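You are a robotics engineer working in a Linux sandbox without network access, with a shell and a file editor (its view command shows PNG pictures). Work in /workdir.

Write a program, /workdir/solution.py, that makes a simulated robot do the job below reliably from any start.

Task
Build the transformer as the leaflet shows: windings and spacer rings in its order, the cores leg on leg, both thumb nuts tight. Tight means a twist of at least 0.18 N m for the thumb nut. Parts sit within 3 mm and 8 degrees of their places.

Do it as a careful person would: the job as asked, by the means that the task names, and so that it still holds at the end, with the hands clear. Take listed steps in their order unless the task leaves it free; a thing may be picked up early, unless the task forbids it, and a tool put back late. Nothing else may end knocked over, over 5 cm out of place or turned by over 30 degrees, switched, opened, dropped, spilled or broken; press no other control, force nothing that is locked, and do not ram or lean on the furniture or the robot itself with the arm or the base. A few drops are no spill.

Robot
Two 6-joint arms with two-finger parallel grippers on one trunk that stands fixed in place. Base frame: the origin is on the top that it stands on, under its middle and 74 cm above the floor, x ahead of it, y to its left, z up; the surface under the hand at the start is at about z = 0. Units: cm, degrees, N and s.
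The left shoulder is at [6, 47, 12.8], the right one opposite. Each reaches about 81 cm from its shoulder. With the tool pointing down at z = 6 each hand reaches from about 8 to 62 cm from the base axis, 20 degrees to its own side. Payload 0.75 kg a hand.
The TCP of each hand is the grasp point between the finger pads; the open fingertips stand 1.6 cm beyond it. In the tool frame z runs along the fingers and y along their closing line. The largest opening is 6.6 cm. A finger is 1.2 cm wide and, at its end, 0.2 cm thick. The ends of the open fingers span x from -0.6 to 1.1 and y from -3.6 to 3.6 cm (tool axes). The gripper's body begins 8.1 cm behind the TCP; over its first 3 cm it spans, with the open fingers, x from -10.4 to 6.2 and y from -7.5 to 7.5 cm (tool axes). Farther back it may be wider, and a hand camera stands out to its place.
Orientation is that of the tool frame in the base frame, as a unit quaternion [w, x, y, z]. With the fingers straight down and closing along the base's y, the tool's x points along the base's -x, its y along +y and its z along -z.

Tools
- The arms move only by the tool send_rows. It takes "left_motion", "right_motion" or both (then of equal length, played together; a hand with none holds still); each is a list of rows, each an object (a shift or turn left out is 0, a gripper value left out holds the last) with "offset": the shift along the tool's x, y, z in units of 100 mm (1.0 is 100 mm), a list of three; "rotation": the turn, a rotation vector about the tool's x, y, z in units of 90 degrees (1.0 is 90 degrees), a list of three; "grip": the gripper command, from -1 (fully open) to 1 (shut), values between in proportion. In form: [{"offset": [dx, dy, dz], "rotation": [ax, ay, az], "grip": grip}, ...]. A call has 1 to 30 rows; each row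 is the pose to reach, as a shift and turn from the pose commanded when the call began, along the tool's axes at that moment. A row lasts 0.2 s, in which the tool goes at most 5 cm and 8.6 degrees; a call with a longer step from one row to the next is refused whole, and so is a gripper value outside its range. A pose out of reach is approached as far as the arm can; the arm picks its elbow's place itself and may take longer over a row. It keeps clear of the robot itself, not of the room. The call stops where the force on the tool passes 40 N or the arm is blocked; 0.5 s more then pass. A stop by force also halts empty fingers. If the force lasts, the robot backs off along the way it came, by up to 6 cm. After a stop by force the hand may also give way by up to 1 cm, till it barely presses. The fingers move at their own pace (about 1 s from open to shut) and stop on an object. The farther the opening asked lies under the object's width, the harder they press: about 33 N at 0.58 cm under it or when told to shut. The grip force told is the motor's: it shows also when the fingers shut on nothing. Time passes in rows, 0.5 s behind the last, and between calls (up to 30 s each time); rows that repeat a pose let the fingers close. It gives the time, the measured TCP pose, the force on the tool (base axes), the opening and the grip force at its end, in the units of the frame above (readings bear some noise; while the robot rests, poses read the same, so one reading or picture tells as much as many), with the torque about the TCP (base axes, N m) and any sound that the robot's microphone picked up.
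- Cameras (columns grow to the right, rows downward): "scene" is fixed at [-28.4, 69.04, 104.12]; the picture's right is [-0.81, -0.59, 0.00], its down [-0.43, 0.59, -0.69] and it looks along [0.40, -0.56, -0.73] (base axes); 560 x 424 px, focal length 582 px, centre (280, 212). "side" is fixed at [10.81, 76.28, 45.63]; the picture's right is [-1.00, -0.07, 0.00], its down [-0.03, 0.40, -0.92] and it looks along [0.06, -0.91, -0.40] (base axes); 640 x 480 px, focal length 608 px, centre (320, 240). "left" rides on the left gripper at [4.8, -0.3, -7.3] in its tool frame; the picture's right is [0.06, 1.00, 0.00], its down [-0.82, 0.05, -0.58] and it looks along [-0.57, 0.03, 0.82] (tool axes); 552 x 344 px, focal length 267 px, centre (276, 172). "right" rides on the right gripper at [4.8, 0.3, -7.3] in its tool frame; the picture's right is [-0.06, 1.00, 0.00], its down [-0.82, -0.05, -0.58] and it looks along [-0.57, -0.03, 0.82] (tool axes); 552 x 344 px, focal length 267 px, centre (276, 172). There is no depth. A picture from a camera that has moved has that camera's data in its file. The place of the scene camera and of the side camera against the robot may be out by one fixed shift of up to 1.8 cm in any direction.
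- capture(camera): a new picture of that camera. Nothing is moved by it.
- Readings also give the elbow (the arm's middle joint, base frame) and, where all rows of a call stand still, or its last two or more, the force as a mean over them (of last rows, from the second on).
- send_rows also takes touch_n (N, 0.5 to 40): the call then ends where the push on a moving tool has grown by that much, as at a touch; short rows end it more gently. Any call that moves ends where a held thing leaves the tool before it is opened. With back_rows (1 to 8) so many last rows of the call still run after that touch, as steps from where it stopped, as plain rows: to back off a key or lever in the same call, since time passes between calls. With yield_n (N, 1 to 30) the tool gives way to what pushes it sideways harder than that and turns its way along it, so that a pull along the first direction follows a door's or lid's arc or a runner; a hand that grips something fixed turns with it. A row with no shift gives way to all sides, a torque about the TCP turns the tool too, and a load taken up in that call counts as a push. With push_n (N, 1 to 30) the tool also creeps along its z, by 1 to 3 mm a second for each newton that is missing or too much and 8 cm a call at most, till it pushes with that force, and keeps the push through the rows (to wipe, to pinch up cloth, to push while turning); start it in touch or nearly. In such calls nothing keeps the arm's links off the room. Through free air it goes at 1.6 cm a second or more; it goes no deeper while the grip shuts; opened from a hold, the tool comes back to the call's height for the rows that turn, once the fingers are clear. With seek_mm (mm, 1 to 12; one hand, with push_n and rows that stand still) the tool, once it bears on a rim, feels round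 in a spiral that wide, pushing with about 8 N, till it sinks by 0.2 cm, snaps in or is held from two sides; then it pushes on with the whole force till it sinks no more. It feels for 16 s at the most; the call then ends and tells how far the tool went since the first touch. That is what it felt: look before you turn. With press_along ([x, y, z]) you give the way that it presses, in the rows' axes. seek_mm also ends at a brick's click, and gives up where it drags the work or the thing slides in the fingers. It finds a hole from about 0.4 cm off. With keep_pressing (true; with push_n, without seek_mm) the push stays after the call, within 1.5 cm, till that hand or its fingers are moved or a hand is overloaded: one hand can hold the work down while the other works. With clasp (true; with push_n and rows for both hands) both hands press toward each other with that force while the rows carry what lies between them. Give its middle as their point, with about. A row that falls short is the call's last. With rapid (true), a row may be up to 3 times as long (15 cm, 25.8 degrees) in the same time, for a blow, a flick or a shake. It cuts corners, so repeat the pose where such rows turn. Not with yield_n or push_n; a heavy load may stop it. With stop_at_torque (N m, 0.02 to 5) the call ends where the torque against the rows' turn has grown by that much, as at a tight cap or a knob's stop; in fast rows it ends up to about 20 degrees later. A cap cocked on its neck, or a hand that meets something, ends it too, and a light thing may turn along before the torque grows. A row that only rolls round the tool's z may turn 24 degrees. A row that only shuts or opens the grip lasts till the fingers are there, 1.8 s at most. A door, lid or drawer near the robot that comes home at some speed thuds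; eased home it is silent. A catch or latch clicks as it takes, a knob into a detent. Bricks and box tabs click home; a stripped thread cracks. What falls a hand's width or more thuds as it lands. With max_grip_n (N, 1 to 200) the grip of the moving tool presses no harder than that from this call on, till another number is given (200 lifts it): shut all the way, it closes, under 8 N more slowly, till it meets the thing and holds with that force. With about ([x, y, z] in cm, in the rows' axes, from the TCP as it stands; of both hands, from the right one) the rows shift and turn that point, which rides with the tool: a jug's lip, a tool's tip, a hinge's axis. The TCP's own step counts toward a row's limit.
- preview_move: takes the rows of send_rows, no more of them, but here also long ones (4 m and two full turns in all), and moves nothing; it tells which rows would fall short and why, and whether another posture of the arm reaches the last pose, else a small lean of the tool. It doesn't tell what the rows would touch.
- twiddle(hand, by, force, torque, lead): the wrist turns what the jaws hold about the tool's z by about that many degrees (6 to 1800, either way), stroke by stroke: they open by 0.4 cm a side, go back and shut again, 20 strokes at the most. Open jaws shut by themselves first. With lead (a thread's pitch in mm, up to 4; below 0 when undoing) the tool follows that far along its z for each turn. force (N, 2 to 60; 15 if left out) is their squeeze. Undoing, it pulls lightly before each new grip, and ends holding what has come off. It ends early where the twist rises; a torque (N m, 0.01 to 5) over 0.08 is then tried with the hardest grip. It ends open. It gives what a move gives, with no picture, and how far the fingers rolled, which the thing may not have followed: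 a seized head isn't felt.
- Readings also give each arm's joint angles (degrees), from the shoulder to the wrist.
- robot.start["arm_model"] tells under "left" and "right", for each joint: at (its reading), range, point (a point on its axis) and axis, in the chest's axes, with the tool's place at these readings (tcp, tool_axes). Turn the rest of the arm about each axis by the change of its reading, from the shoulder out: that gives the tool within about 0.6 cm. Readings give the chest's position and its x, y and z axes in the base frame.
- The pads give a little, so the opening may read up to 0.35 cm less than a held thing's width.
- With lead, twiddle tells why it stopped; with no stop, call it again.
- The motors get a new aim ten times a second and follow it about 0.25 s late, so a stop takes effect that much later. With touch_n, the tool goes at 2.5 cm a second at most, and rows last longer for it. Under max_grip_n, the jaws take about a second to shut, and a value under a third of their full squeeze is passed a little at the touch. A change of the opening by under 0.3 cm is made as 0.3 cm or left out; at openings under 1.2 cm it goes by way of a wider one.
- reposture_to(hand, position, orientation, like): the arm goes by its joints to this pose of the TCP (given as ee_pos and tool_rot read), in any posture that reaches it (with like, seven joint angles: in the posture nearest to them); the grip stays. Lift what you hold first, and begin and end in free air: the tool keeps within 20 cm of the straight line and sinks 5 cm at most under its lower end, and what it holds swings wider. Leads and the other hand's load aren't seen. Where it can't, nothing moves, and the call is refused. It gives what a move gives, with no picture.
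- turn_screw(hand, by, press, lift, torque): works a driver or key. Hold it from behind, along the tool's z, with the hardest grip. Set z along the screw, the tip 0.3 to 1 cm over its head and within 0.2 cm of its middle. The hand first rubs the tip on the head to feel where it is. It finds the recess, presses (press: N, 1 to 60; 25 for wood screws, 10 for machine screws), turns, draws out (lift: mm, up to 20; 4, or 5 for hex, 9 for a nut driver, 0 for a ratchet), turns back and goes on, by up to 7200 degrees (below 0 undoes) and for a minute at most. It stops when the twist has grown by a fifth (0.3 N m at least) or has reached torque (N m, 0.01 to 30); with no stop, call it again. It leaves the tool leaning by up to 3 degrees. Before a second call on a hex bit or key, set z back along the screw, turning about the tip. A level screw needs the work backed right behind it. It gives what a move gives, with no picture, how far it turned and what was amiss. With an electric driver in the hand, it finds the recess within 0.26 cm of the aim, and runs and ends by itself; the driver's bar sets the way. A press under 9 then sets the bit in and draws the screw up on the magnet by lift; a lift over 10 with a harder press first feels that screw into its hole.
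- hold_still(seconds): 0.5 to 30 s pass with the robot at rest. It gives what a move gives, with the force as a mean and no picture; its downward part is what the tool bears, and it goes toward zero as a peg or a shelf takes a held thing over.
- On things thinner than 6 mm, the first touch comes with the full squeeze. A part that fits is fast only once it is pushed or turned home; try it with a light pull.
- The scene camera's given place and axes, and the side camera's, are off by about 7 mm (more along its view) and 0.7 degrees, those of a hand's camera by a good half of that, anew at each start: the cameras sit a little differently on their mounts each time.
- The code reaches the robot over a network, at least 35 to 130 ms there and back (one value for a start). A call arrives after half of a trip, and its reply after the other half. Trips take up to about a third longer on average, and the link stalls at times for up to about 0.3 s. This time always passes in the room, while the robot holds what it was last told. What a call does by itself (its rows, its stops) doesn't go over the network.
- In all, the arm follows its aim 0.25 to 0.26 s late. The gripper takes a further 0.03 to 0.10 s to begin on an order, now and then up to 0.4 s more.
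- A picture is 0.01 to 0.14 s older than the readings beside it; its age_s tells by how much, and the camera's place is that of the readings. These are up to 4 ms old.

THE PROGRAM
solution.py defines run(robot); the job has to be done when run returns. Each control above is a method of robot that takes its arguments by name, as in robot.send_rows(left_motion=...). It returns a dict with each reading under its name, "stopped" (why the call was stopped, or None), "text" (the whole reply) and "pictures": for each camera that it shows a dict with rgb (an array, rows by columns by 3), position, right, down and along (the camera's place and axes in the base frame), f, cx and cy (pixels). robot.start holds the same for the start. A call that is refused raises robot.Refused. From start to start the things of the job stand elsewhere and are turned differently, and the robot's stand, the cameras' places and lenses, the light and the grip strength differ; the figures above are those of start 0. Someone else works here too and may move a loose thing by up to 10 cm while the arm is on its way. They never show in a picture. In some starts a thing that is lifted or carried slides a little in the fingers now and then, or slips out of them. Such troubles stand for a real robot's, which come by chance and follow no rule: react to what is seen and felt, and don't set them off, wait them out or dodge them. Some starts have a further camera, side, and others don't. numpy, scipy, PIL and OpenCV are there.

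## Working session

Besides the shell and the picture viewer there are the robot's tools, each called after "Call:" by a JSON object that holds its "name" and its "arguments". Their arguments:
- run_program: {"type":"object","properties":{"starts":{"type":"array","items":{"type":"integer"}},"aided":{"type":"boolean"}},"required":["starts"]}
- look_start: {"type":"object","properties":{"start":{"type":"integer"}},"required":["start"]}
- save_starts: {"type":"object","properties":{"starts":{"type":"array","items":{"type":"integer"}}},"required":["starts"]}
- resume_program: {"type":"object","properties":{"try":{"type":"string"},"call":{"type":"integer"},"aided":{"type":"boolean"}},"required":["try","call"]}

Start 0 reads:
clock: 0.0
left_ee_pos: [34.25, 32.34, 27.86]
left_tool_rot: [-0.004, 0.0, 1.0, 0.003]
left_force: [0.2, 0.4, 0.1]
left_ft_torque: [0.0, 0.0, -0.04]
left_width: 6.6
left_finger_force: 0.0
left_joint angles: [27.5, -6.7, 0.0, 88.1, 0.0, 99.3, 27.4]
left_elbow: [8.1, 45.9, 43.29]
right_ee_pos: [39.56, -47.01, 20.47]
right_tool_rot: [-0.004, 0.003, 1.0, 0.001]
right_force: [0.1, -0.6, -1.1]
right_ft_torque: [-0.01, 0.0, -0.02]
right_width: 6.6
right_finger_force: 0.1
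right_joint angles: [-0.1, -4.0, 0.0, 99.1, 0.1, 85.4, 0.2]
right_elbow: [9.91, -47.0, 43.1]
chest position: [0.01, 0.02, 12.8]
chest axes: [[1.0, 0.0, 0.0], [0.0, 1.0, 0.0], [0.0, 0.0, 1.0]]
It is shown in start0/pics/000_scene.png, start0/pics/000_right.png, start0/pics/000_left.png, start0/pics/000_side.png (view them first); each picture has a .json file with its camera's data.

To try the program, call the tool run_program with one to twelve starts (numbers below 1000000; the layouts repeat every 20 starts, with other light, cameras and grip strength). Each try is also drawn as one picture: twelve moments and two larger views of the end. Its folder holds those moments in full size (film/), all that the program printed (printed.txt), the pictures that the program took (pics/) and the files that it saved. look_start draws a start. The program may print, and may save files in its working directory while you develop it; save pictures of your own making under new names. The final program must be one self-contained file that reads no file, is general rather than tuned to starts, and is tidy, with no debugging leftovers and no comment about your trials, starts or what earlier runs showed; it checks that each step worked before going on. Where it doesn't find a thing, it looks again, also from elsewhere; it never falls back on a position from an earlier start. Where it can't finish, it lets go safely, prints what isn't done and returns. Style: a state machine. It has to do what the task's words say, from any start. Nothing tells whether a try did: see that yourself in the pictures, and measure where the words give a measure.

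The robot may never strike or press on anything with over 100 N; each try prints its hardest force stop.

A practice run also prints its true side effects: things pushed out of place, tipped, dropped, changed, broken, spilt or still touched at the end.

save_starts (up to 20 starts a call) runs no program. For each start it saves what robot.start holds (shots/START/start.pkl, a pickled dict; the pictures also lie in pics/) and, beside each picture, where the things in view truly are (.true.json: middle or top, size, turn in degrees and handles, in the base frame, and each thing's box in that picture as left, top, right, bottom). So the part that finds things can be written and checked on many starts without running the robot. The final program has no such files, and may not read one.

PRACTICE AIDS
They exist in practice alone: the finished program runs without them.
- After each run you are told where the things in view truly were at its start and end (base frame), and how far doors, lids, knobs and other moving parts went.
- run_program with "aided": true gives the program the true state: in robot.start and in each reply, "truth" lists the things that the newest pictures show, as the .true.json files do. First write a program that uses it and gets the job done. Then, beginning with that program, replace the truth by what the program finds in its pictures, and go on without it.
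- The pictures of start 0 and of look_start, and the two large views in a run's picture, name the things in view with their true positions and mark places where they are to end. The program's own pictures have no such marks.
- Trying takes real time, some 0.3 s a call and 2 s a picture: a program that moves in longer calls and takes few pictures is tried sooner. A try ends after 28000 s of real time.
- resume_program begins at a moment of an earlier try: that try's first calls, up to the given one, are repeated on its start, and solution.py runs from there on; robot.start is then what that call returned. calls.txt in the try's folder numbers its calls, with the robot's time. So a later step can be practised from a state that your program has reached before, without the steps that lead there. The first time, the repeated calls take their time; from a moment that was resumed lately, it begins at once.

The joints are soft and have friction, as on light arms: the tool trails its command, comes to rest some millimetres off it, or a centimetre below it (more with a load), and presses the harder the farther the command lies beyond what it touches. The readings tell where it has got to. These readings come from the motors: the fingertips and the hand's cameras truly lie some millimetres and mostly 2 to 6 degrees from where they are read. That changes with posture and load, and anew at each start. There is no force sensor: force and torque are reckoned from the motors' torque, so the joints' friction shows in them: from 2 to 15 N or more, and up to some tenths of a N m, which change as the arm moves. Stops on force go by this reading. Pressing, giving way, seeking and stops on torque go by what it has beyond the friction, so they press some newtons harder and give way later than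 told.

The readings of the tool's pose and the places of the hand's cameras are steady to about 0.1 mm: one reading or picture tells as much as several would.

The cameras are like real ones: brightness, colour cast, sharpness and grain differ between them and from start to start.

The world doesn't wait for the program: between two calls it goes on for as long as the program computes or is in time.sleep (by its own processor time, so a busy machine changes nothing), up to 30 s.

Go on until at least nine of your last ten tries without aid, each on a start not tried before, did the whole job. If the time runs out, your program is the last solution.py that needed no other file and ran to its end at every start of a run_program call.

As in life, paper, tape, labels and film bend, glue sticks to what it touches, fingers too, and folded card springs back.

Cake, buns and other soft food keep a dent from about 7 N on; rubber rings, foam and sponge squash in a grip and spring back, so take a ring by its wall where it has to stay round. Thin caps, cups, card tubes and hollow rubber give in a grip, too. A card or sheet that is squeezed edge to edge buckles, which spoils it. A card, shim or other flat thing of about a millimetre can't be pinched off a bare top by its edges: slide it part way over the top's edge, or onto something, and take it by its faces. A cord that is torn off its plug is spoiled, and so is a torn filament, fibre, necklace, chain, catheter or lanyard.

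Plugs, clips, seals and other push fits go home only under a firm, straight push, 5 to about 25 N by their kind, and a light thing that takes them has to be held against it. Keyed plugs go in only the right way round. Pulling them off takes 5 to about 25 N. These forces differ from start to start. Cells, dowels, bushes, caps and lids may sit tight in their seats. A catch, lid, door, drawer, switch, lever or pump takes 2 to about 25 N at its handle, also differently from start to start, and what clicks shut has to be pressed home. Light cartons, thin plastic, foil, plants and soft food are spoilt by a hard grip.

```bash
cd /workdir; ls -laR . | head -50; cat start0/pics/*.json; nproc; python3 -V
```

```text
.:
total 16
drwxr-xr-x  4 agent agent 4096 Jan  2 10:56 .
drwxr-xr-x 22 root  root  4096 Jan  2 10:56 ..
drwxr-xr-x  2 agent agent 4096 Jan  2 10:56 pics
drwxr-xr-x  3 agent agent 4096 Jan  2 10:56 start0

./pics:
total 8
drwxr-xr-x 2 agent agent 4096 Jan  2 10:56 .
drwxr-xr-x 4 agent agent 4096 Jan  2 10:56 ..

./start0:
total 12
drwxr-xr-x 3 agent agent 4096 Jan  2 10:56 .
drwxr-xr-x 4 agent agent 4096 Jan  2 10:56 ..
drwxr-xr-x 2 agent agent 4096 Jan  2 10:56 pics

./start0/pics:
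total 1324
drwxr-xr-x 2 agent agent   4096 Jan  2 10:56 .
drwxr-xr-x 3 agent agent   4096 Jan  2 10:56 ..
-rw-r--r-- 1 agent agent    192 Jan  1  1970 000_left.json
-rw-r--r-- 1 agent agent 286434 Jan  1  1970 000_left.png
-rw-r--r-- 1 agent agent    195 Jan  1  1970 000_right.json
-rw-r--r-- 1 agent agent 191306 Jan  1  1970 000_right.png
-rw-r--r-- 1 agent agent    197 Jan  1  1970 000_scene.json
-rw-r--r-- 1 agent agent 355090 Jan  1  1970 000_scene.png
-rw-r--r-- 1 agent agent    196 Jan  1  1970 000_side.json
-rw-r--r-- 1 agent agent 492976 Jan  1  1970 000_side.png
{"position": [29.53, 31.94, 35.12], "right": [-0.0587, 0.9983, 0.0056], "down": [0.8206, 0.0449, 0.5698], "along": [0.5685, 0.038, -0.8218], "f": 266.6, "cx": 276.0, "cy": 172.0, "age_s": 0.1}{"position": [34.84, -46.73, 27.84], "right": [0.066, 0.9978, 0.0016], "down": [0.8201, -0.0552, 0.5696], "along": [0.5684, -0.0362, -0.822], "f": 266.6, "cx": 276.0, "cy": 172.0, "age_s": 0.093}{"position": [-28.4, 69.04, 104.12], "right": [-0.8099, -0.5866, 0.0], "down": [-0.4263, 0.5886, -0.6868], "along": [0.4029, -0.5563, -0.7268], "f": 582.5, "cx": 280.0, "cy": 212.0, "age_s": 0.103}{"position": [10.81, 76.28, 45.63], "right": [-0.9976, -0.0686, 0.0], "down": [-0.0276, 0.4016, -0.9154], "along": [0.0628, -0.9132, -0.4026], "f": 608.0, "cx": 320.0, "cy": 240.0, "age_s": 0.085}2
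Python 3.13.15
```

View /workdir/start0/pics/000_scene.png

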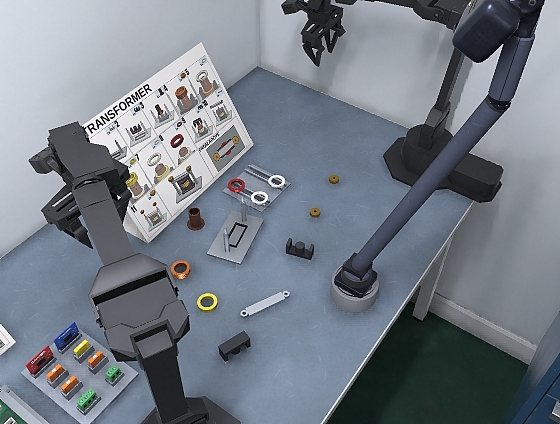

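View /workdir/start0/pics/000_right.png

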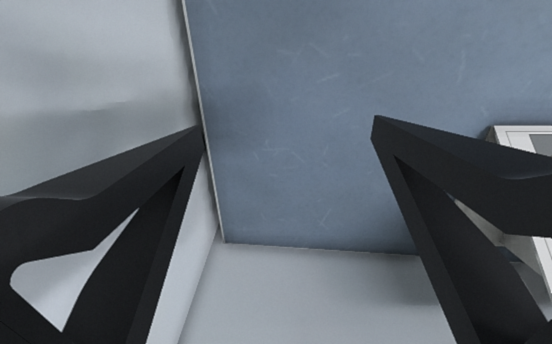

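View /workdir/start0/pics/000_left.png

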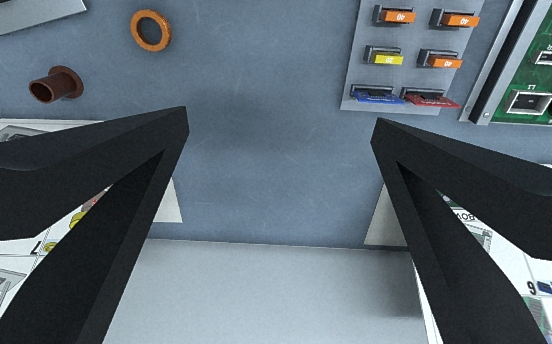

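View /workdir/start0/pics/000_side.png

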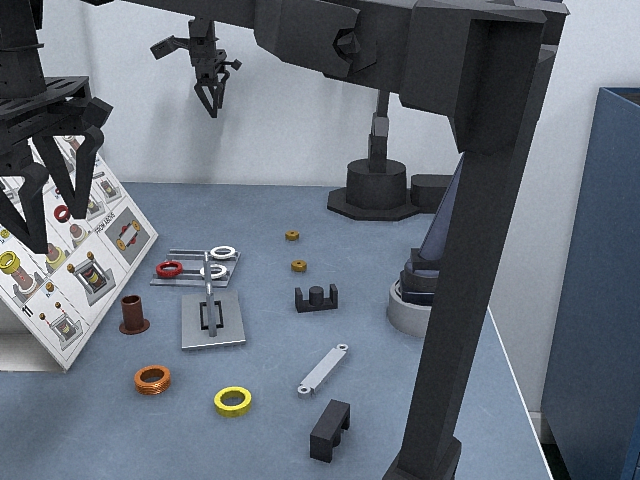

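Call:
{"name": "save_starts", "arguments": {"starts": [0,1,2,3,4,5,6,7,8,9,10,11,12,13,14,15,16,17,18,19]}}

```text
shots/0: start.pkl, 
shots/1: start.pkl, pics/000_scene.true.json, pics/000_right.true.json, pics/000_left.true.json, pics/000_side.true.json
shots/2: start.pkl, pics/000_scene.true.json, pics/000_right.true.json, pics/000_left.true.json, pics/000_side.true.json
shots/3: start.pkl, pics/000_scene.true.json, pics/000_right.true.json, pics/000_left.true.json, pics/000_side.true.json
shots/4: start.pkl, 
shots/5: start.pkl, 
shots/6: start.pkl, pics/000_scene.true.json, pics/000_right.true.json, pics/000_left.true.json, pics/000_side.true.json
shots/7: start.pkl, pics/000_scene.true.json, pics/000_right.true.json, pics/000_left.true.json, pics/000_side.true.json
shots/8: start.pkl, pics/000_scene.true.json, pics/000_right.true.json, pics/000_left.true.json, pics/000_side.true.json
shots/9: start.pkl, pics/000_scene.true.json, pics/000_right.true.json, pics/000_left.true.json, pics/000_side.true.json
shots/10: start.pkl, pics/000_scene.true.json, pics/000_right.true.json, pics/000_left.true.json, pics/000_side.true.json
shots/11: start.pkl, 
shots/12: start.pkl, pics/000_scene.true.json, pics/000_right.true.json, pics/000_left.true.json, pics/000_side.true.json
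shots/13: start.pkl, 
shots/14: start.pkl, 
shots/15: start.pkl, pics/000_scene.true.json, pics/000_right.true.json, pics/000_left.true.json, pics/000_side.true.json
shots/16: start.pkl, 
shots/17: start.pkl, pics/000_scene.true.json, pics/000_right.true.json, pics/000_left.true.json, pics/000_side.true.json
shots/18: start.pkl, 
shots/19: start.pkl, pics/000_scene.true.json, pics/000_right.true.json, pics/000_left.true.json, pics/000_side.true.json
```

Call:
{"name": "look_start", "arguments": {"start": 1}}

```text
clock: 0.0
left_ee_pos: [34.74, 7.24, 23.66]
left_tool_rot: [-0.004, 0.0, 1.0, 0.007]
left_force: [-1.2, 0.6, 0.3]
left_ft_torque: [0.03, 0.02, 0.01]
left_width: 6.59
left_finger_force: 0.0
left_joint angles: [54.2, 31.0, 0.0, 43.2, 0.0, 106.8, 54.1]
left_elbow: [18.0, 30.39, 35.51]
right_ee_pos: [33.17, -25.51, 23.88]
right_tool_rot: [-0.004, -0.001, 1.0, -0.003]
right_force: [-0.1, -0.1, 1.6]
right_ft_torque: [0.0, 0.02, -0.01]
right_width: 6.59
right_finger_force: 0.0
right_joint angles: [38.3, -2.1, 0.0, 90.4, 0.0, 92.3, 38.3]
right_elbow: [9.79, -43.99, 42.97]
chest position: [-0.01, -0.0, 12.79]
chest axes: [[1.0, 0.0004, 0.0], [-0.0004, 1.0, 0.0], [0.0, 0.0, 1.0]]
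pictures: runs/002_start1/pics/000_scene.png, runs/002_start1/pics/000_right.png, runs/002_start1/pics/000_left.png, runs/002_start1/pics/000_side.png
```

```bash
cd /workdir; ls -R shots/0 shots/1 runs; cat shots/1/pics/000_scene.true.json; echo; cat shots/1/pics/000_left.true.json; python3 -c "
import pickle
s=pickle.load(open('shots/1/start.pkl','rb'))
for k,v in s.items():
    if k!='pictures': print(k,':',v)
for k,v in s['pictures'].items(): print(k,{a:(b if a!='rgb' else b.shape) for a,b in v.items()})
"
```

```text
runs:
002_start1

runs/002_start1:
pics

runs/002_start1/pics:
000_left.json
000_left.png
000_right.json
000_right.png
000_scene.json
000_scene.png
000_side.json
000_side.png

shots/0:
pics
start.pkl

shots/0/pics:
000_left.json
000_left.png
000_right.json
000_right.png
000_scene.json
000_scene.png
000_side.json
000_side.png

shots/1:
pics
start.pkl

shots/1/pics:
000_left.json
000_left.png
000_left.true.json
000_right.json
000_right.png
000_right.true.json
000_scene.json
000_scene.png
000_scene.true.json
000_side.json
000_side.png
000_side.true.json
{"time_s": 0.0, "things": [{"name": "transformer base", "centre": [29.0, -0.3, 4.4], "size": [14.4, 8.4, 8.8], "yaw": -29.0, "tilt": 0, "foot_top_z": [0.0, 8.8], "box": [209, 216, 263, 287]}, {"name": "ferrite core", "centre": [16.7, -9.3, 1.6], "size": [6.0, 2.2, 3.1], "yaw": 105.0, "tilt": 0, "foot_top_z": [0.0, 3.1], "box": [290, 230, 305, 260]}, {"name": "ferrite core", "centre": [25.9, 17.8, 1.6], "size": [6.0, 2.2, 3.1], "yaw": -76.0, "tilt": 180, "foot_top_z": [0.0, 3.1], "box": [195, 302, 207, 332]}, {"name": "coil former", "centre": [26.9, -13.2, 2.2], "size": [4.2, 4.2, 4.4], "yaw": 43.0, "tilt": 0, "foot_top_z": [0.0, 4.4], "box": [256, 207, 274, 232]}, {"name": "copper winding", "centre": [39.5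, -15.9, 0.7], "size": [4.2, 4.2, 1.4], "yaw": 83.0, "tilt": 0, "foot_top_z": [0.0, 1.4], "box": [214, 193, 232, 208]}, {"name": "spacer ring", "centre": [32.7, -24.9, 1.6], "size": [4.2, 4.2, 0.4], "yaw": -90.0, "tilt": 0, "foot_top_z": [1.4, 1.8], "box": [257, 178, 274, 190]}, {"name": "taped winding", "centre": [12.0, 8.1, 0.6], "size": [4.2, 4.2, 1.1], "yaw": 105.0, "tilt": 0, "foot_top_z": [0.0, 1.1], "box": [272, 303, 293, 323]}, {"name": "spacer ring", "centre": [32.7, -32.1, 1.6], "size": [4.2, 4.2, 0.4], "yaw": -90.0, "tilt": 0, "foot_top_z": [1.4, 1.8], "box": [270, 162, 286, 174]}, {"name": "red winding", "centre": [39.9, -24.9, 1.8], "size": [4.2, 4.2, 0.8], "yaw": -90.0, "tilt": 0, "foot_top_z": [1.4, 2.2], "box": [231, 169, 248, 182]}, {"name": "clamp bar", "centre": [17.3, -20.0, 0.5], "size": [11.5, 2.0, 0.9], "yaw": -116.0, "tilt": 0, "foot_top_z": [0.0, 0.9], "box": [294, 206, 334, 231]}, {"name": "thumb nut", "centre": [32.7, -43.1, 0.7], "size": [2.6, 2.6, 1.3], "yaw": -119.0, "tilt": 0, "foot_top_z": [0.0, 1.3], "box": [291, 143, 301, 152]}, {"name": "thumb nut", "centre": [17.9, -33.4, 0.7], "size": [2.6, 2.6, 1.3], "yaw": 39.0, "tilt": 0, "foot_top_z": [0.0, 1.3], "box": [328, 179, 339, 188]}, {"name": "ribbed parts rest", "centre": [36.3, -28.5, 0.7], "size": [12.4, 12.4, 1.4], "yaw": -90.0, "tilt": 0, "foot_top_z": [0.0, 1.4], "box": [226, 156, 291, 198]}, {"name": "yellow fuse", "centre": [34.9, 29.0, 2.6], "size": [2.9, 0.8, 3.4], "yaw": -90.0, "tilt": 2, "foot_top_z": [0.9, 4.3], "box": [114, 332, 129, 350]}, {"name": "orange fuse", "centre": [30.9, 29.0, 2.6], "size": [2.9, 0.8, 3.4], "yaw": -90.0, "tilt": 2, "foot_top_z": [0.9, 4.3], "box": [132, 339, 147, 359]}, {"name": "control card", "centre": [39.3, 29.0, 3.2], "size": [5.2, 0.9, 4.6],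 "yaw": -90.0, "tilt": 0, "foot_top_z": [0.9, 5.5], "box": [91, 315, 114, 348]}]}
{"time_s": 0.0, "things": [{"name": "transformer base", "centre": [29.0, -0.3, 4.4], "size": [14.4, 8.4, 8.8], "yaw": -29.0, "tilt": 0, "foot_top_z": [0.0, 8.8], "box": [127, 0, 232, 52]}, {"name": "ferrite core", "centre": [16.7, -9.3, 1.6], "size": [6.0, 2.2, 3.1], "yaw": 105.0, "tilt": 0, "foot_top_z": [0.0, 3.1]}, {"name": "ferrite core", "centre": [25.9, 17.8, 1.6], "size": [6.0, 2.2, 3.1], "yaw": -76.0, "tilt": 180, "foot_top_z": [0.0, 3.1]}, {"name": "coil former", "centre": [26.9, -13.2, 2.2], "size": [4.2, 4.2, 4.4], "yaw": 43.0, "tilt": 0, "foot_top_z": [0.0, 4.4]}, {"name": "copper winding", "centre": [39.5, -15.9, 0.7], "size": [4.2, 4.2, 1.4], "yaw": 83.0, "tilt": 0, "foot_top_z": [0.0, 1.4], "box": [30, 37, 82, 82]}, {"name": "spacer ring", "centre": [32.7, -24.9, 1.6], "size": [4.2, 4.2, 0.4], "yaw": -90.0, "tilt": 0, "foot_top_z": [1.4, 1.8]}, {"name": "taped winding", "centre": [12.0, 8.1, 0.6], "size": [4.2, 4.2, 1.1], "yaw": 105.0, "tilt": 0, "foot_top_z": [0.0, 1.1]}, {"name": "spacer ring", "centre": [32.7, -32.1, 1.6], "size": [4.2, 4.2, 0.4], "yaw": -90.0, "tilt": 0, "foot_top_z": [1.4, 1.8]}, {"name": "red winding", "centre": [39.9, -24.9, 1.8], "size": [4.2, 4.2, 0.8], "yaw": -90.0, "tilt": 0, "foot_top_z": [1.4, 2.2]}, {"name": "clamp bar", "centre": [17.3, -20.0, 0.5], "size": [11.5, 2.0, 0.9], "yaw": -116.0, "tilt": 0, "foot_top_z": [0.0, 0.9]}, {"name": "thumb nut", "centre": [32.7, -43.1, 0.7], "size": [2.6, 2.6, 1.3], "yaw": -119.0, "tilt": 0, "foot_top_z": [0.0, 1.3]}, {"name": "thumb nut", "centre": [17.9, -33.4, 0.7], "size": [2.6, 2.6, 1.3], "yaw": 39.0, "tilt": 0, "foot_top_z": [0.0, 1.3]}, {"name": "ribbed parts rest", "centre": [36.3, -28.5, 0.7], "size":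 [12.4, 12.4, 1.4], "yaw": -90.0, "tilt": 0, "foot_top_z": [0.0, 1.4], "box": [0, 57, 12, 82]}, {"name": "yellow fuse", "centre": [34.9, 29.0, 2.6], "size": [2.9, 0.8, 3.4], "yaw": -90.0, "tilt": 2, "foot_top_z": [0.9, 4.3], "box": [480, 51, 524, 69]}, {"name": "orange fuse", "centre": [30.9, 29.0, 2.6], "size": [2.9, 0.8, 3.4], "yaw": -90.0, "tilt": 2, "foot_top_z": [0.9, 4.3], "box": [504, 4, 552, 21]}, {"name": "control card", "centre": [39.3, 29.0, 3.2], "size": [5.2, 0.9, 4.6], "yaw": -90.0, "tilt": 0, "foot_top_z": [0.9, 5.5], "box": [447, 91, 515, 113]}]}stopped : None
text : clock: 0.0
left_ee_pos: [34.74, 7.24, 23.66]
left_tool_rot: [-0.004, 0.0, 1.0, 0.007]
left_force: [-1.2, 0.6, 0.3]
left_ft_torque: [0.03, 0.02, 0.01]
left_width: 6.59
left_finger_force: 0.0
left_joint angles: [54.2, 31.0, 0.0, 43.2, 0.0, 106.8, 54.1]
left_elbow: [18.0, 30.39, 35.51]
right_ee_pos: [33.17, -25.51, 23.88]
right_tool_rot: [-0.004, -0.001, 1.0, -0.003]
right_force: [-0.1, -0.1, 1.6]
right_ft_torque: [0.0, 0.02, -0.01]
right_width: 6.59
right_finger_force: 0.0
right_joint angles: [38.3, -2.1, 0.0, 90.4, 0.0, 92.3, 38.3]
right_elbow: [9.79, -43.99, 42.97]
chest position: [-0.01, -0.0, 12.79]
chest axes: [[1.0, 0.0004, 0.0], [-0.0004, 1.0, 0.0], [0.0, 0.0, 1.0]]
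clock : 0.0
left_ee_pos : [34.74, 7.24, 23.66]
left_tool_rot : [-0.004, 0.0, 1.0, 0.007]
left_force : [-1.2, 0.6, 0.3]
left_ft_torque : [0.03, 0.02, 0.01]
left_width : 6.59
left_finger_force : 0.0
left_joint angles : [54.2, 31.0, 0.0, 43.2, 0.0, 106.8, 54.1]
left_elbow : [18.0, 30.39, 35.51]
right_ee_pos : [33.17, -25.51, 23.88]
right_tool_rot : [-0.004, -0.001, 1.0, -0.003]
right_force : [-0.1, -0.1, 1.6]
right_ft_torque : [0.0, 0.02, -0.01]
right_width : 6.59
right_finger_force : 0.0
right_joint angles : [38.3, -2.1, 0.0, 90.4, 0.0, 92.3, 38.3]
right_elbow : [9.79, -43.99, 42.97]
chest position : [-0.01, -0.0, 12.79]
chest axes : [[1.0, 0.0004, 0.0], [-0.0004, 1.0, 0.0], [0.0, 0.0, 1.0]]
arm_model : {'left': {'at': [54.16, 30.98, 0.0, 43.2, 0.01, 106.75, 54.08], 'range': [[-175.0, 175.0], [-104.0, 70.0], [0.0, 0.0], [2.0, 178.0], [-175.0, 175.0], [-105.0, 126.0], [-175.0, 175.0]], 'point': [[6.0, 47.0, -4.8], [6.0, 47.0, 0.0], [6.0, 47.0, 0.0], [18.03, 30.34, 22.66], [29.3, 14.74, 28.11], [34.93, 6.94, 30.84], [34.83, 7.08, 20.36]], 'axis': [[0.0, 0.0, -1.0], [0.8106, 0.5856, 0.0], [0.0, 0.0, 0.0], [0.8106, 0.5856, 0.0], [-0.5634, 0.7799, -0.2726], [0.8107, 0.5855, -0.0002], [0.0097, -0.0131, 0.9999]], 'slides': [False, False, False, False, False, False, False], 'tcp': [34.75, 7.21, 10.86], 'tool_axes': [[-1.0, 0.0005, 0.0089], [0.0006, 0.9999, 0.0131], [-0.0089, 0.0131, -0.9999]]}, 'right': {'at': [38.35, -2.05, 0.0, 90.42, 0.0, 92.34, 38.26], 'range': [[-175.0, 175.0], [-104.0, 70.0], [0.0, 0.0], [2.0, 178.0], [-175.0, 175.0], [-105.0, 126.0], [-175.0, 175.0]], 'point': [[6.0, -47.0, -4.8], [6.0, -47.0, 0.0], [6.0, -47.0, 0.0], [9.82, -43.97, 30.2], [25.5, -31.57, 30.77], [33.34, -25.37, 31.05], [33.24, -25.45, 20.58]], 'axis': [[0.0, 0.0, 1.0], [-0.6204, 0.7843, 0.0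], [0.0, 0.0, 0.0], [-0.6204, 0.7843, 0.0], [0.7839, 0.6202, 0.0285], [-0.6204, 0.7843, -0.0001], [-0.0097, -0.0077, -0.9999]], 'slides': [False, False, False, False, False, False, False], 'tcp': [33.16, -25.52, 11.08], 'tool_axes': [[-1.0, -0.0008, 0.0089], [-0.0008, 1.0, -0.0077], [-0.0089, -0.0077, -0.9999]]}}
scene {'position': array([-17.84,  72.94,  94.31]), 'right': array([-0.902 , -0.4318,  0.    ]), 'down': array([-0.293 ,  0.6121, -0.7345]), 'along': array([ 0.3172, -0.6625, -0.6786]), 'f': 582.5, 'cx': 280.0, 'cy': 212.0, 'age_s': 0.063, 'rgb': (424, 560, 3)}
right {'position': array([ 28.48, -25.2 ,  31.24]), 'right': array([ 0.0573,  0.9983, -0.0088]), 'down': array([ 0.8221, -0.0421,  0.5677]), 'along': array([ 0.5664, -0.0398, -0.8231]), 'f': 266.6, 'cx': 276.0, 'cy': 172.0, 'age_s': 0.021, 'rgb': (344, 552, 3)}
left {'position': array([30.04,  6.8 , 30.93]), 'right': array([-0.0607,  0.998 ,  0.013 ]), 'down': array([0.822 , 0.0425, 0.5679]), 'along': array([ 0.5662,  0.0451, -0.823 ]), 'f': 266.6, 'cx': 276.0, 'cy': 172.0, 'age_s': 0.032, 'rgb': (344, 552, 3)}
side {'position': array([11.43, 70.29, 33.12]), 'right': array([-0.9982, -0.0604,  0.    ]), 'down': array([-0.016 ,  0.2637, -0.9645]), 'along': array([ 0.0583, -0.9627, -0.2642]), 'f': 565.9, 'cx': 320.0, 'cy': 240.0, 'age_s': 0.106, 'rgb': (480, 640, 3)}
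```

View /workdir/runs/002_start1/pics/000_scene.png

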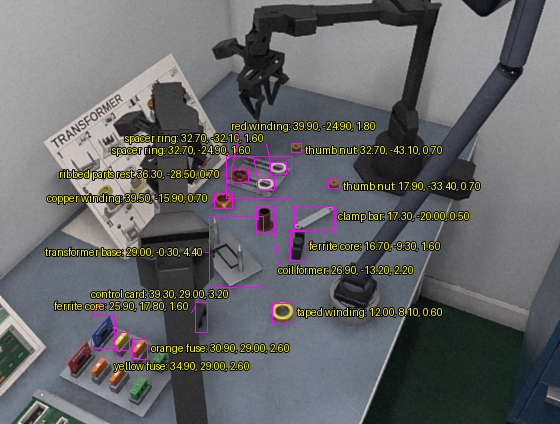

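View /workdir/runs/002_start1/pics/000_left.png

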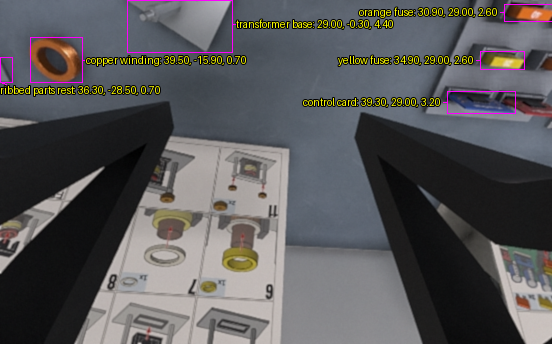

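View /workdir/runs/002_start1/pics/000_side.png

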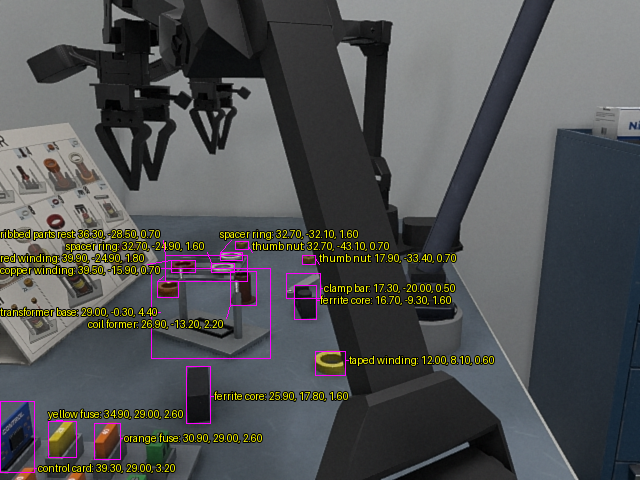

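```bash
cd /workdir; mkdir -p dev; cat > dev/mont.py <<'E'
import sys,cv2,numpy as np
def mont(files,out,cols=3,scale=1.0):
    ims=[]
    for f in files:
        im=cv2.imread(f) if isinstance(f,str) else f
        if im is None: continue
        if scale!=1: im=cv2.resize(im,None,fx=scale,fy=scale,interpolation=cv2.INTER_CUBIC if scale>1 else cv2.INTER_AREA)
        if isinstance(f,str): cv2.putText(im,'/'.join(f.split('/')[-3:]),(3,12),0,0.4,(0,255,255),1)
        ims.append(im)
    h=max(i.shape[0] for i in ims);w=max(i.shape[1] for i in ims)
    rows=(len(ims)+cols-1)//cols
    M=np.zeros((rows*h,cols*w,3),np.uint8)
    for k,i in enumerate(ims): M[k//cols*h:k//cols*h+i.shape[0],k%cols*w:k%cols*w+i.shape[1]]=i
    cv2.imwrite(out,M)
if __name__=='__main__':
    mont(sys.argv[4:],sys.argv[1],int(sys.argv[2]),float(sys.argv[3]))
E
python3 dev/mont.py dev/a.png 3 1 shots/{2,3,4,5,6,7,8,9,10}/pics/000_scene.png
python3 dev/mont.py dev/b.png 3 1 shots/{11,12,13,14,15,16,17,18,19}/pics/000_scene.png
python3 - <<'E'
import json,glob,pickle
for s in range(20):
    st=pickle.load(open(f'shots/{s}/start.pkl','rb'))
    print(s,list(st['pictures']),st['pictures']['scene']['position'],st['pictures']['scene']['f'],st['pictures']['left']['f'],st['left_ee_pos'],st['right_ee_pos'],st['chest position'], st['arm_model']['left']['point'][1])
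    try: t=json.load(open(f'shots/{s}/pics/000_scene.true.json'))
    except: continue
    print('   ','; '.join(f"{x['name']} {x['centre']} y{x['yaw']} t{x['tilt']}" for x in t['things'] if 'fuse' not in x['name']))
E
```

```text
0 ['scene', 'right', 'left', 'side'] [-28.4   69.04 104.12] 582.5 266.6 [34.25, 32.34, 27.86] [39.56, -47.01, 20.47] [0.01, 0.02, 12.8] [6.0, 47.0, 0.0]
1 ['scene', 'right', 'left', 'side'] [-17.84  72.94  94.31] 582.5 266.6 [34.74, 7.24, 23.66] [33.17, -25.51, 23.88] [-0.01, -0.0, 12.79] [6.0, 47.0, 0.0]
    transformer base [29.0, -0.3, 4.4] y-29.0 t0; ferrite core [16.7, -9.3, 1.6] y105.0 t0; ferrite core [25.9, 17.8, 1.6] y-76.0 t180; coil former [26.9, -13.2, 2.2] y43.0 t0; copper winding [39.5, -15.9, 0.7] y83.0 t0; spacer ring [32.7, -24.9, 1.6] y-90.0 t0; taped winding [12.0, 8.1, 0.6] y105.0 t0; spacer ring [32.7, -32.1, 1.6] y-90.0 t0; red winding [39.9, -24.9, 1.8] y-90.0 t0; clamp bar [17.3, -20.0, 0.5] y-116.0 t0; thumb nut [32.7, -43.1, 0.7] y-119.0 t0; thumb nut [17.9, -33.4, 0.7] y39.0 t0; ribbed parts rest [36.3, -28.5, 0.7] y-90.0 t0; control card [39.3, 29.0, 3.2] y-90.0 t0
2 ['scene', 'right', 'left', 'side'] [-23.75  52.64  70.78] 582.5 266.6 [31.87, 27.15, 25.88] [34.99, -5.68, 23.54] [-0.01, -0.02, 12.82] [6.0, 47.0, 0.0]
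    transformer base [23.3, -2.5, 4.4] y-84.0 t0; ferrite core [37.3, 6.6, 1.6] y121.0 t0; ferrite core [14.8, 12.7, 1.6] y-81.0 t180; coil former [30.0, 29.6, 2.2] y74.0 t0; copper winding [1.9, 9.9, 0.7] y45.0 t0; spacer ring [23.1, -21.4, 1.6] y-62.0 t0; taped winding [25.5, 16.4, 0.6] y176.0 t0; spacer ring [26.5, -27.7, 1.6] y-62.0 t0; red winding [29.4, -18.0, 1.8] y-62.0 t0; clamp bar [12.6, -2.1, 0.5] y-70.0 t0; thumb nut [14.1, -37.4, 0.7] y90.0 t0; thumb nut [34.4, -4.6, 0.7] y0.0 t0; control card [34.3, 39.0, 3.2] y-90.0 t0; transformer leaflet [52.2, 10.6, 13.3] y-93.0 t0
3 ['scene', 'right', 'left', 'side'] [-65.71  75.24 128.21] 582.5 266.6 [29.04, 1.12, 23.66] [29.06, -30.13, 33.42] [0.0, -0.02, 12.8] [6.0, 47.0, 0.0]
    transformer base [33.0, -14.1, 4.4] y18.0 t0; ferrite core [45.1, 16.6, 1.6] y175.0 t0; ferrite core [11.1, 3.1, 1.6] y-100.0 t180; coil former [32.2, 1.2, 2.2] y-24.0 t0; copper winding [21.9, -2.3, 0.7] y-172.0 t0; spacer ring [30.0, -29.2, 1.6] y-93.0 t0; taped winding [12.0, -4.5, 0.6] y23.0 t0; spacer ring [29.5, -36.3, 1.6] y-93.0 t0; red winding [37.2, -29.6, 1.8] y-93.0 t0; clamp bar [17.7, -26.1, 0.5] y-101.0 t0; thumb nut [43.8, -44.9, 0.7] y-114.0 t0; thumb nut [18.9, -39.4, 0.7] y-118.0 t0; ribbed parts rest [33.4, -33.0, 0.7] y-93.0 t0; short terminal block [26.5, 29.0, 2.4] y-90.0 t0
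4 ['scene', 'right', 'left', 'side'] [32.44 72.65 60.5 ] 520.0 266.6 [30.37, 18.37, 30.17] [33.06, -12.69, 23.81] [-0.0, -0.01, 12.82] [6.0, 47.0, 0.0]
5 ['scene', 'right', 'left', 'side'] [-18.86  62.41  79.01] 486.4 266.6 [39.64, 46.92, 26.53] [37.68, -40.9, 26.95] [0.02, -0.02, 12.79] [6.0, 47.0, 0.0]
6 ['scene', 'right', 'left', 'side'] [-31.29  62.96  63.87] 582.5 266.6 [33.15, 43.02, 33.58] [39.55, -47.01, 20.42] [-0.0, -0.02, 12.79] [6.0, 47.0, 0.0]
    transformer base [28.0, 5.9, 4.4] y-160.0 t0; ferrite core [44.8, 33.9, 1.6] y162.0 t0; ferrite core [23.8, 18.4, 1.6] y-61.0 t180; coil former [16.4, 26.5, 2.2] y-147.0 t0; copper winding [34.0, 26.5, 0.7] y-102.0 t0; spacer ring [28.5, -12.8, 1.6] y-98.0 t0; taped winding [35.3, 19.1, 0.6] y-21.0 t0; spacer ring [27.6, -20.0, 1.6] y-98.0 t0; red winding [35.7, -13.8, 1.8] y-98.0 t0; clamp bar [8.5, 12.6, 0.5] y-67.0 t0; thumb nut [49.6, -20.2, 0.7] y53.0 t0; thumb nut [12.8, -4.2, 0.7] y150.0 t0; control card [34.3, 44.0, 3.2] y-90.0 t0
7 ['scene', 'right', 'left', 'side'] [ -7.36 -39.98  83.47] 540.5 266.6 [33.37, 12.02, 23.72] [33.01, -12.84, 23.8] [0.01, -0.01, 12.81] [6.0, 47.0, 0.0]
    transformer base [23.4, -1.1, 4.4] y63.0 t0; ferrite core [34.2, 13.0, 1.6] y-154.0 t0; ferrite core [18.5, 15.8, 1.6] y-128.0 t180; coil former [43.1, 11.8, 2.2] y-9.0 t0; copper winding [47.7, 1.1, 0.7] y130.0 t0; spacer ring [36.2, -13.9, 1.6] y-93.0 t0; taped winding [35.2, 6.5, 0.6] y79.0 t0; spacer ring [35.9, -21.1, 1.6] y-93.0 t0; red winding [43.4, -14.2, 1.8] y-93.0 t0; clamp bar [24.8, -21.5, 0.5] y-71.0 t0; thumb nut [39.9, -5.5, 0.7] y154.0 t0; thumb nut [51.8, -20.7, 0.7] y-47.0 t0; ribbed parts rest [39.7, -17.6, 0.7] y-93.0 t0; transformer leaflet [62.7, 3.7, 13.3] y-90.0 t0; short terminal block [31.5, 39.0,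 2.4] y-90.0 t0
8 ['scene', 'right', 'left', 'side'] [-11.84  41.13  78.78] 515.7 266.6 [32.52, 14.09, 27.54] [31.3, -16.8, 23.82] [-0.0, -0.01, 12.79] [6.0, 47.0, 0.0]
    transformer base [32.7, -7.1, 4.4] y48.0 t0; ferrite core [8.5, 17.4, 1.6] y-172.0 t0; ferrite core [24.7, 16.2, 1.6] y-80.0 t180; coil former [13.0, 10.1, 2.2] y-127.0 t0; copper winding [26.0, 5.3, 0.7] y-69.0 t0; spacer ring [26.7, -29.5, 1.6] y-77.0 t0; taped winding [55.9, 7.4, 0.6] y13.0 t0; spacer ring [28.3, -36.5, 1.6] y-77.0 t0; red winding [33.7, -27.8, 1.8] y-77.0 t0; clamp bar [11.3, -7.6, 0.5] y-53.0 t0; thumb nut [29.8, -20.0, 0.7] y46.0 t0; thumb nut [15.9, -19.3, 0.7] y179.0 t0; ribbed parts rest [31.0, -32.2, 0.7] y-77.0 t0; control card [39.3, 29.0, 3.2] y-90.0 t0
9 ['scene', 'right', 'left', 'side'] [-8.66  0.41 62.36] 231.2 266.6 [27.5, 22.43, 30.52] [28.84, -3.7, 26.48] [0.01, 0.0, 12.8] [6.0, 47.0, 0.0]
    transformer base [27.6, 3.5, 4.4] y115.0 t0; ferrite core [17.7, 17.3, 1.6] y96.0 t0; ferrite core [31.3, 34.7, 1.6] y-72.0 t180; coil former [19.6, 27.9, 2.2] y-169.0 t0; copper winding [11.7, 7.6, 0.7] y-91.0 t0; spacer ring [22.0, -12.9, 1.6] y-85.0 t0; taped winding [27.4, 24.7, 0.6] y-5.0 t0; spacer ring [22.6, -20.0, 1.6] y-85.0 t0; red winding [29.2, -12.3, 1.8] y-85.0 t0; clamp bar [10.1, -19.7, 0.5] y56.0 t0; thumb nut [36.7, -27.0, 0.7] y149.0 t0; thumb nut [13.6, -3.1, 0.7] y76.0 t0; ribbed parts rest [25.9, -16.1, 0.7] y-85.0 t0; transformer leaflet [50.1, 7.0, 13.3] y-92.0 t0
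10 ['scene', 'right', 'left', 'side'] [-33.83  52.87  87.37] 582.5 266.6 [29.96, 47.04, 31.69] [30.92, -28.16, 32.03] [-0.01, -0.0, 12.79] [6.0, 47.0, 0.0]
    transformer base [29.2, -5.5, 4.4] y45.0 t0; ferrite core [31.7, 20.1, 1.6] y82.0 t0; ferrite core [12.3, 19.6, 1.6] y-94.0 t180; coil former [11.0, -13.9, 2.2] y62.0 t0; copper winding [15.2, 9.5, 0.7] y-49.0 t0; spacer ring [25.7, -23.4, 1.6] y-86.0 t0; taped winding [28.2, 8.3, 0.6] y123.0 t0; spacer ring [26.2, -30.6, 1.6] y-86.0 t0; red winding [32.9, -22.9, 1.8] y-86.0 t0; clamp bar [13.3, -23.5, 0.5] y50.0 t0; thumb nut [17.6, 0.1, 0.7] y-42.0 t0; thumb nut [40.4, -36.2, 0.7] y18.0 t0; driver card [34.3, 40.4, 3.2] y-90.0 t0; long terminal block [21.5, 40.4, 2.4] y-90.0 t0
11 ['scene', 'right', 'left', 'side'] [-23.95  49.44  85.48] 468.9 266.6 [28.58, 40.61, 36.33] [39.56, -47.03, 20.39] [-0.01, -0.02, 12.79] [6.0, 47.0, 0.0]
12 ['scene', 'right', 'left', 'side'] [ -6.29 -43.25  94.8 ] 483.1 266.6 [29.47, 19.73, 28.94] [34.15, -9.57, 23.65] [0.01, -0.0, 12.81] [6.0, 47.0, 0.0]
    transformer base [27.7, 4.9, 4.4] y6.0 t0; ferrite core [16.5, -3.2, 1.6] y102.0 t0; ferrite core [34.0, 24.5, 1.6] y-128.0 t180; coil former [23.0, 35.9, 2.2] y-170.0 t0; copper winding [39.9, 4.4, 0.7] y19.0 t0; spacer ring [31.3, -11.2, 1.6] y-101.0 t0; taped winding [28.9, 14.9, 0.6] y-14.0 t0; spacer ring [30.0, -18.3, 1.6] y-101.0 t0; red winding [38.4, -12.6, 1.8] y-101.0 t0; clamp bar [48.2, -32.1, 0.5] y-69.0 t0; thumb nut [23.4, -25.1, 0.7] y109.0 t0; thumb nut [12.7, -30.9, 0.7] y45.0 t0; ribbed parts rest [34.2, -15.4, 0.7] y-101.0 t0; transformer leaflet [54.3, 7.3, 13.3] y-90.0 t0
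13 ['scene', 'right', 'left', 'side'] [60.11 94.66 77.54] 582.5 266.6 [33.87, 10.44, 23.84] [31.03, -17.08, 23.76] [0.01, 0.01, 12.81] [6.0, 47.0, 0.0]
14 ['scene', 'right', 'left', 'side'] [-37.21  49.3   65.39] 564.8 266.6 [27.81, 21.99, 32.79] [34.89, -6.08, 23.57] [0.01, 0.0, 12.81] [6.0, 47.0, 0.0]
15 ['scene', 'right', 'left', 'side'] [-18.05  35.68  72.43] 487.4 266.6 [28.85, 3.34, 23.73] [27.45, -22.4, 29.96] [0.01, 0.0, 12.82] [6.0, 47.0, 0.0]
    transformer base [26.2, -6.7, 4.4] y-107.0 t0; ferrite core [27.2, 6.4, 1.6] y-173.0 t0; ferrite core [29.9, 13.8, 1.6] y-72.0 t180; coil former [40.0, 3.1, 2.2] y86.0 t0; copper winding [11.1, 3.9, 0.7] y-142.0 t0; spacer ring [29.3, -20.0, 1.6] y-89.0 t0; taped winding [42.1, 16.3, 0.6] y77.0 t0; spacer ring [29.5, -27.2, 1.6] y-89.0 t0; red winding [36.5, -19.9, 1.8] y-89.0 t0; clamp bar [24.9, -45.6, 0.5] y11.0 t0; thumb nut [36.9, -37.1, 0.7] y-99.0 t0; thumb nut [39.7, -7.9, 0.7] y-41.0 t0; ribbed parts rest [33.0, -23.5, 0.7] y-89.0 t0; transformer leaflet [56.2, -8.9, 13.3] y-89.0 t0
16 ['scene', 'right', 'left', 'side'] [-11.12  36.1   88.23] 507.4 266.6 [33.07, 12.95, 27.57] [32.05, -15.14, 23.79] [-0.0, 0.02, 12.81] [6.0, 47.0, 0.0]
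17 ['scene', 'right', 'left', 'side'] [-22.53  40.31  80.84] 471.7 266.6 [31.58, 16.14, 27.93] [34.23, -9.26, 23.69] [0.0, 0.01, 12.79] [6.0, 47.0, 0.0]
    transformer base [31.0, 2.4, 4.4] y47.0 t0; ferrite core [37.8, 25.5, 1.6] y-72.0 t0; ferrite core [26.4, 16.0, 1.6] y-123.0 t180; coil former [36.2, 15.9, 2.2] y115.0 t0; copper winding [46.8, 20.8, 0.7] y-156.0 t0; spacer ring [29.5, -12.9, 1.6] y-96.0 t0; taped winding [14.1, 28.1, 0.6] y-52.0 t0; spacer ring [28.7, -20.1, 1.6] y-96.0 t0; red winding [36.6, -13.7, 1.8] y-96.0 t0; clamp bar [35.0, -33.9, 0.5] y160.0 t0; thumb nut [44.7, -5.5, 0.7] y-59.0 t0; thumb nut [16.3, -17.8, 0.7] y-96.0 t0; ribbed parts rest [32.7, -16.9, 0.7] y-96.0 t0; transformer leaflet [62.4, -2.7, 13.3] y-88.0 t0; short terminal block [31.5, 39.0, 2.4] y-90.0 t0
18 ['scene', 'right', 'left', 'side'] [ 39.31 108.4   76.6 ] 582.5 266.6 [33.14, 12.69, 23.82] [30.85, -17.44, 23.88] [-0.0, -0.01, 12.81] [6.0, 47.0, 0.0]
19 ['scene', 'right', 'left', 'side'] [41.43 91.91 91.56] 582.5 266.6 [30.19, 18.55, 26.6] [32.74, -13.66, 26.43] [-0.0, -0.01, 12.8] [6.0, 47.0, 0.0]
    transformer base [23.0, 0.4, 4.4] y26.0 t0; ferrite core [46.0, -3.8, 1.6] y-84.0 t0; ferrite core [39.0, 20.0, 1.6] y-101.0 t180; coil former [15.6, 15.9, 2.2] y-176.0 t0; copper winding [37.9, 12.3, 0.7] y134.0 t0; spacer ring [43.8, -17.7, 1.6] y-85.0 t0; taped winding [10.0, 4.3, 0.6] y-102.0 t0; spacer ring [44.4, -24.8, 1.6] y-85.0 t0; red winding [51.0, -17.1, 1.8] y-85.0 t0; clamp bar [16.0, -14.0, 0.5] y20.0 t0; thumb nut [29.3, -11.0, 0.7] y-18.0 t0; thumb nut [34.1, -26.5, 0.7] y-60.0 t0; ribbed parts rest [47.7, -21.0, 0.7] y-85.0 t0; short terminal block [31.5, 39.0, 2.4] y-90.0 t0
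```

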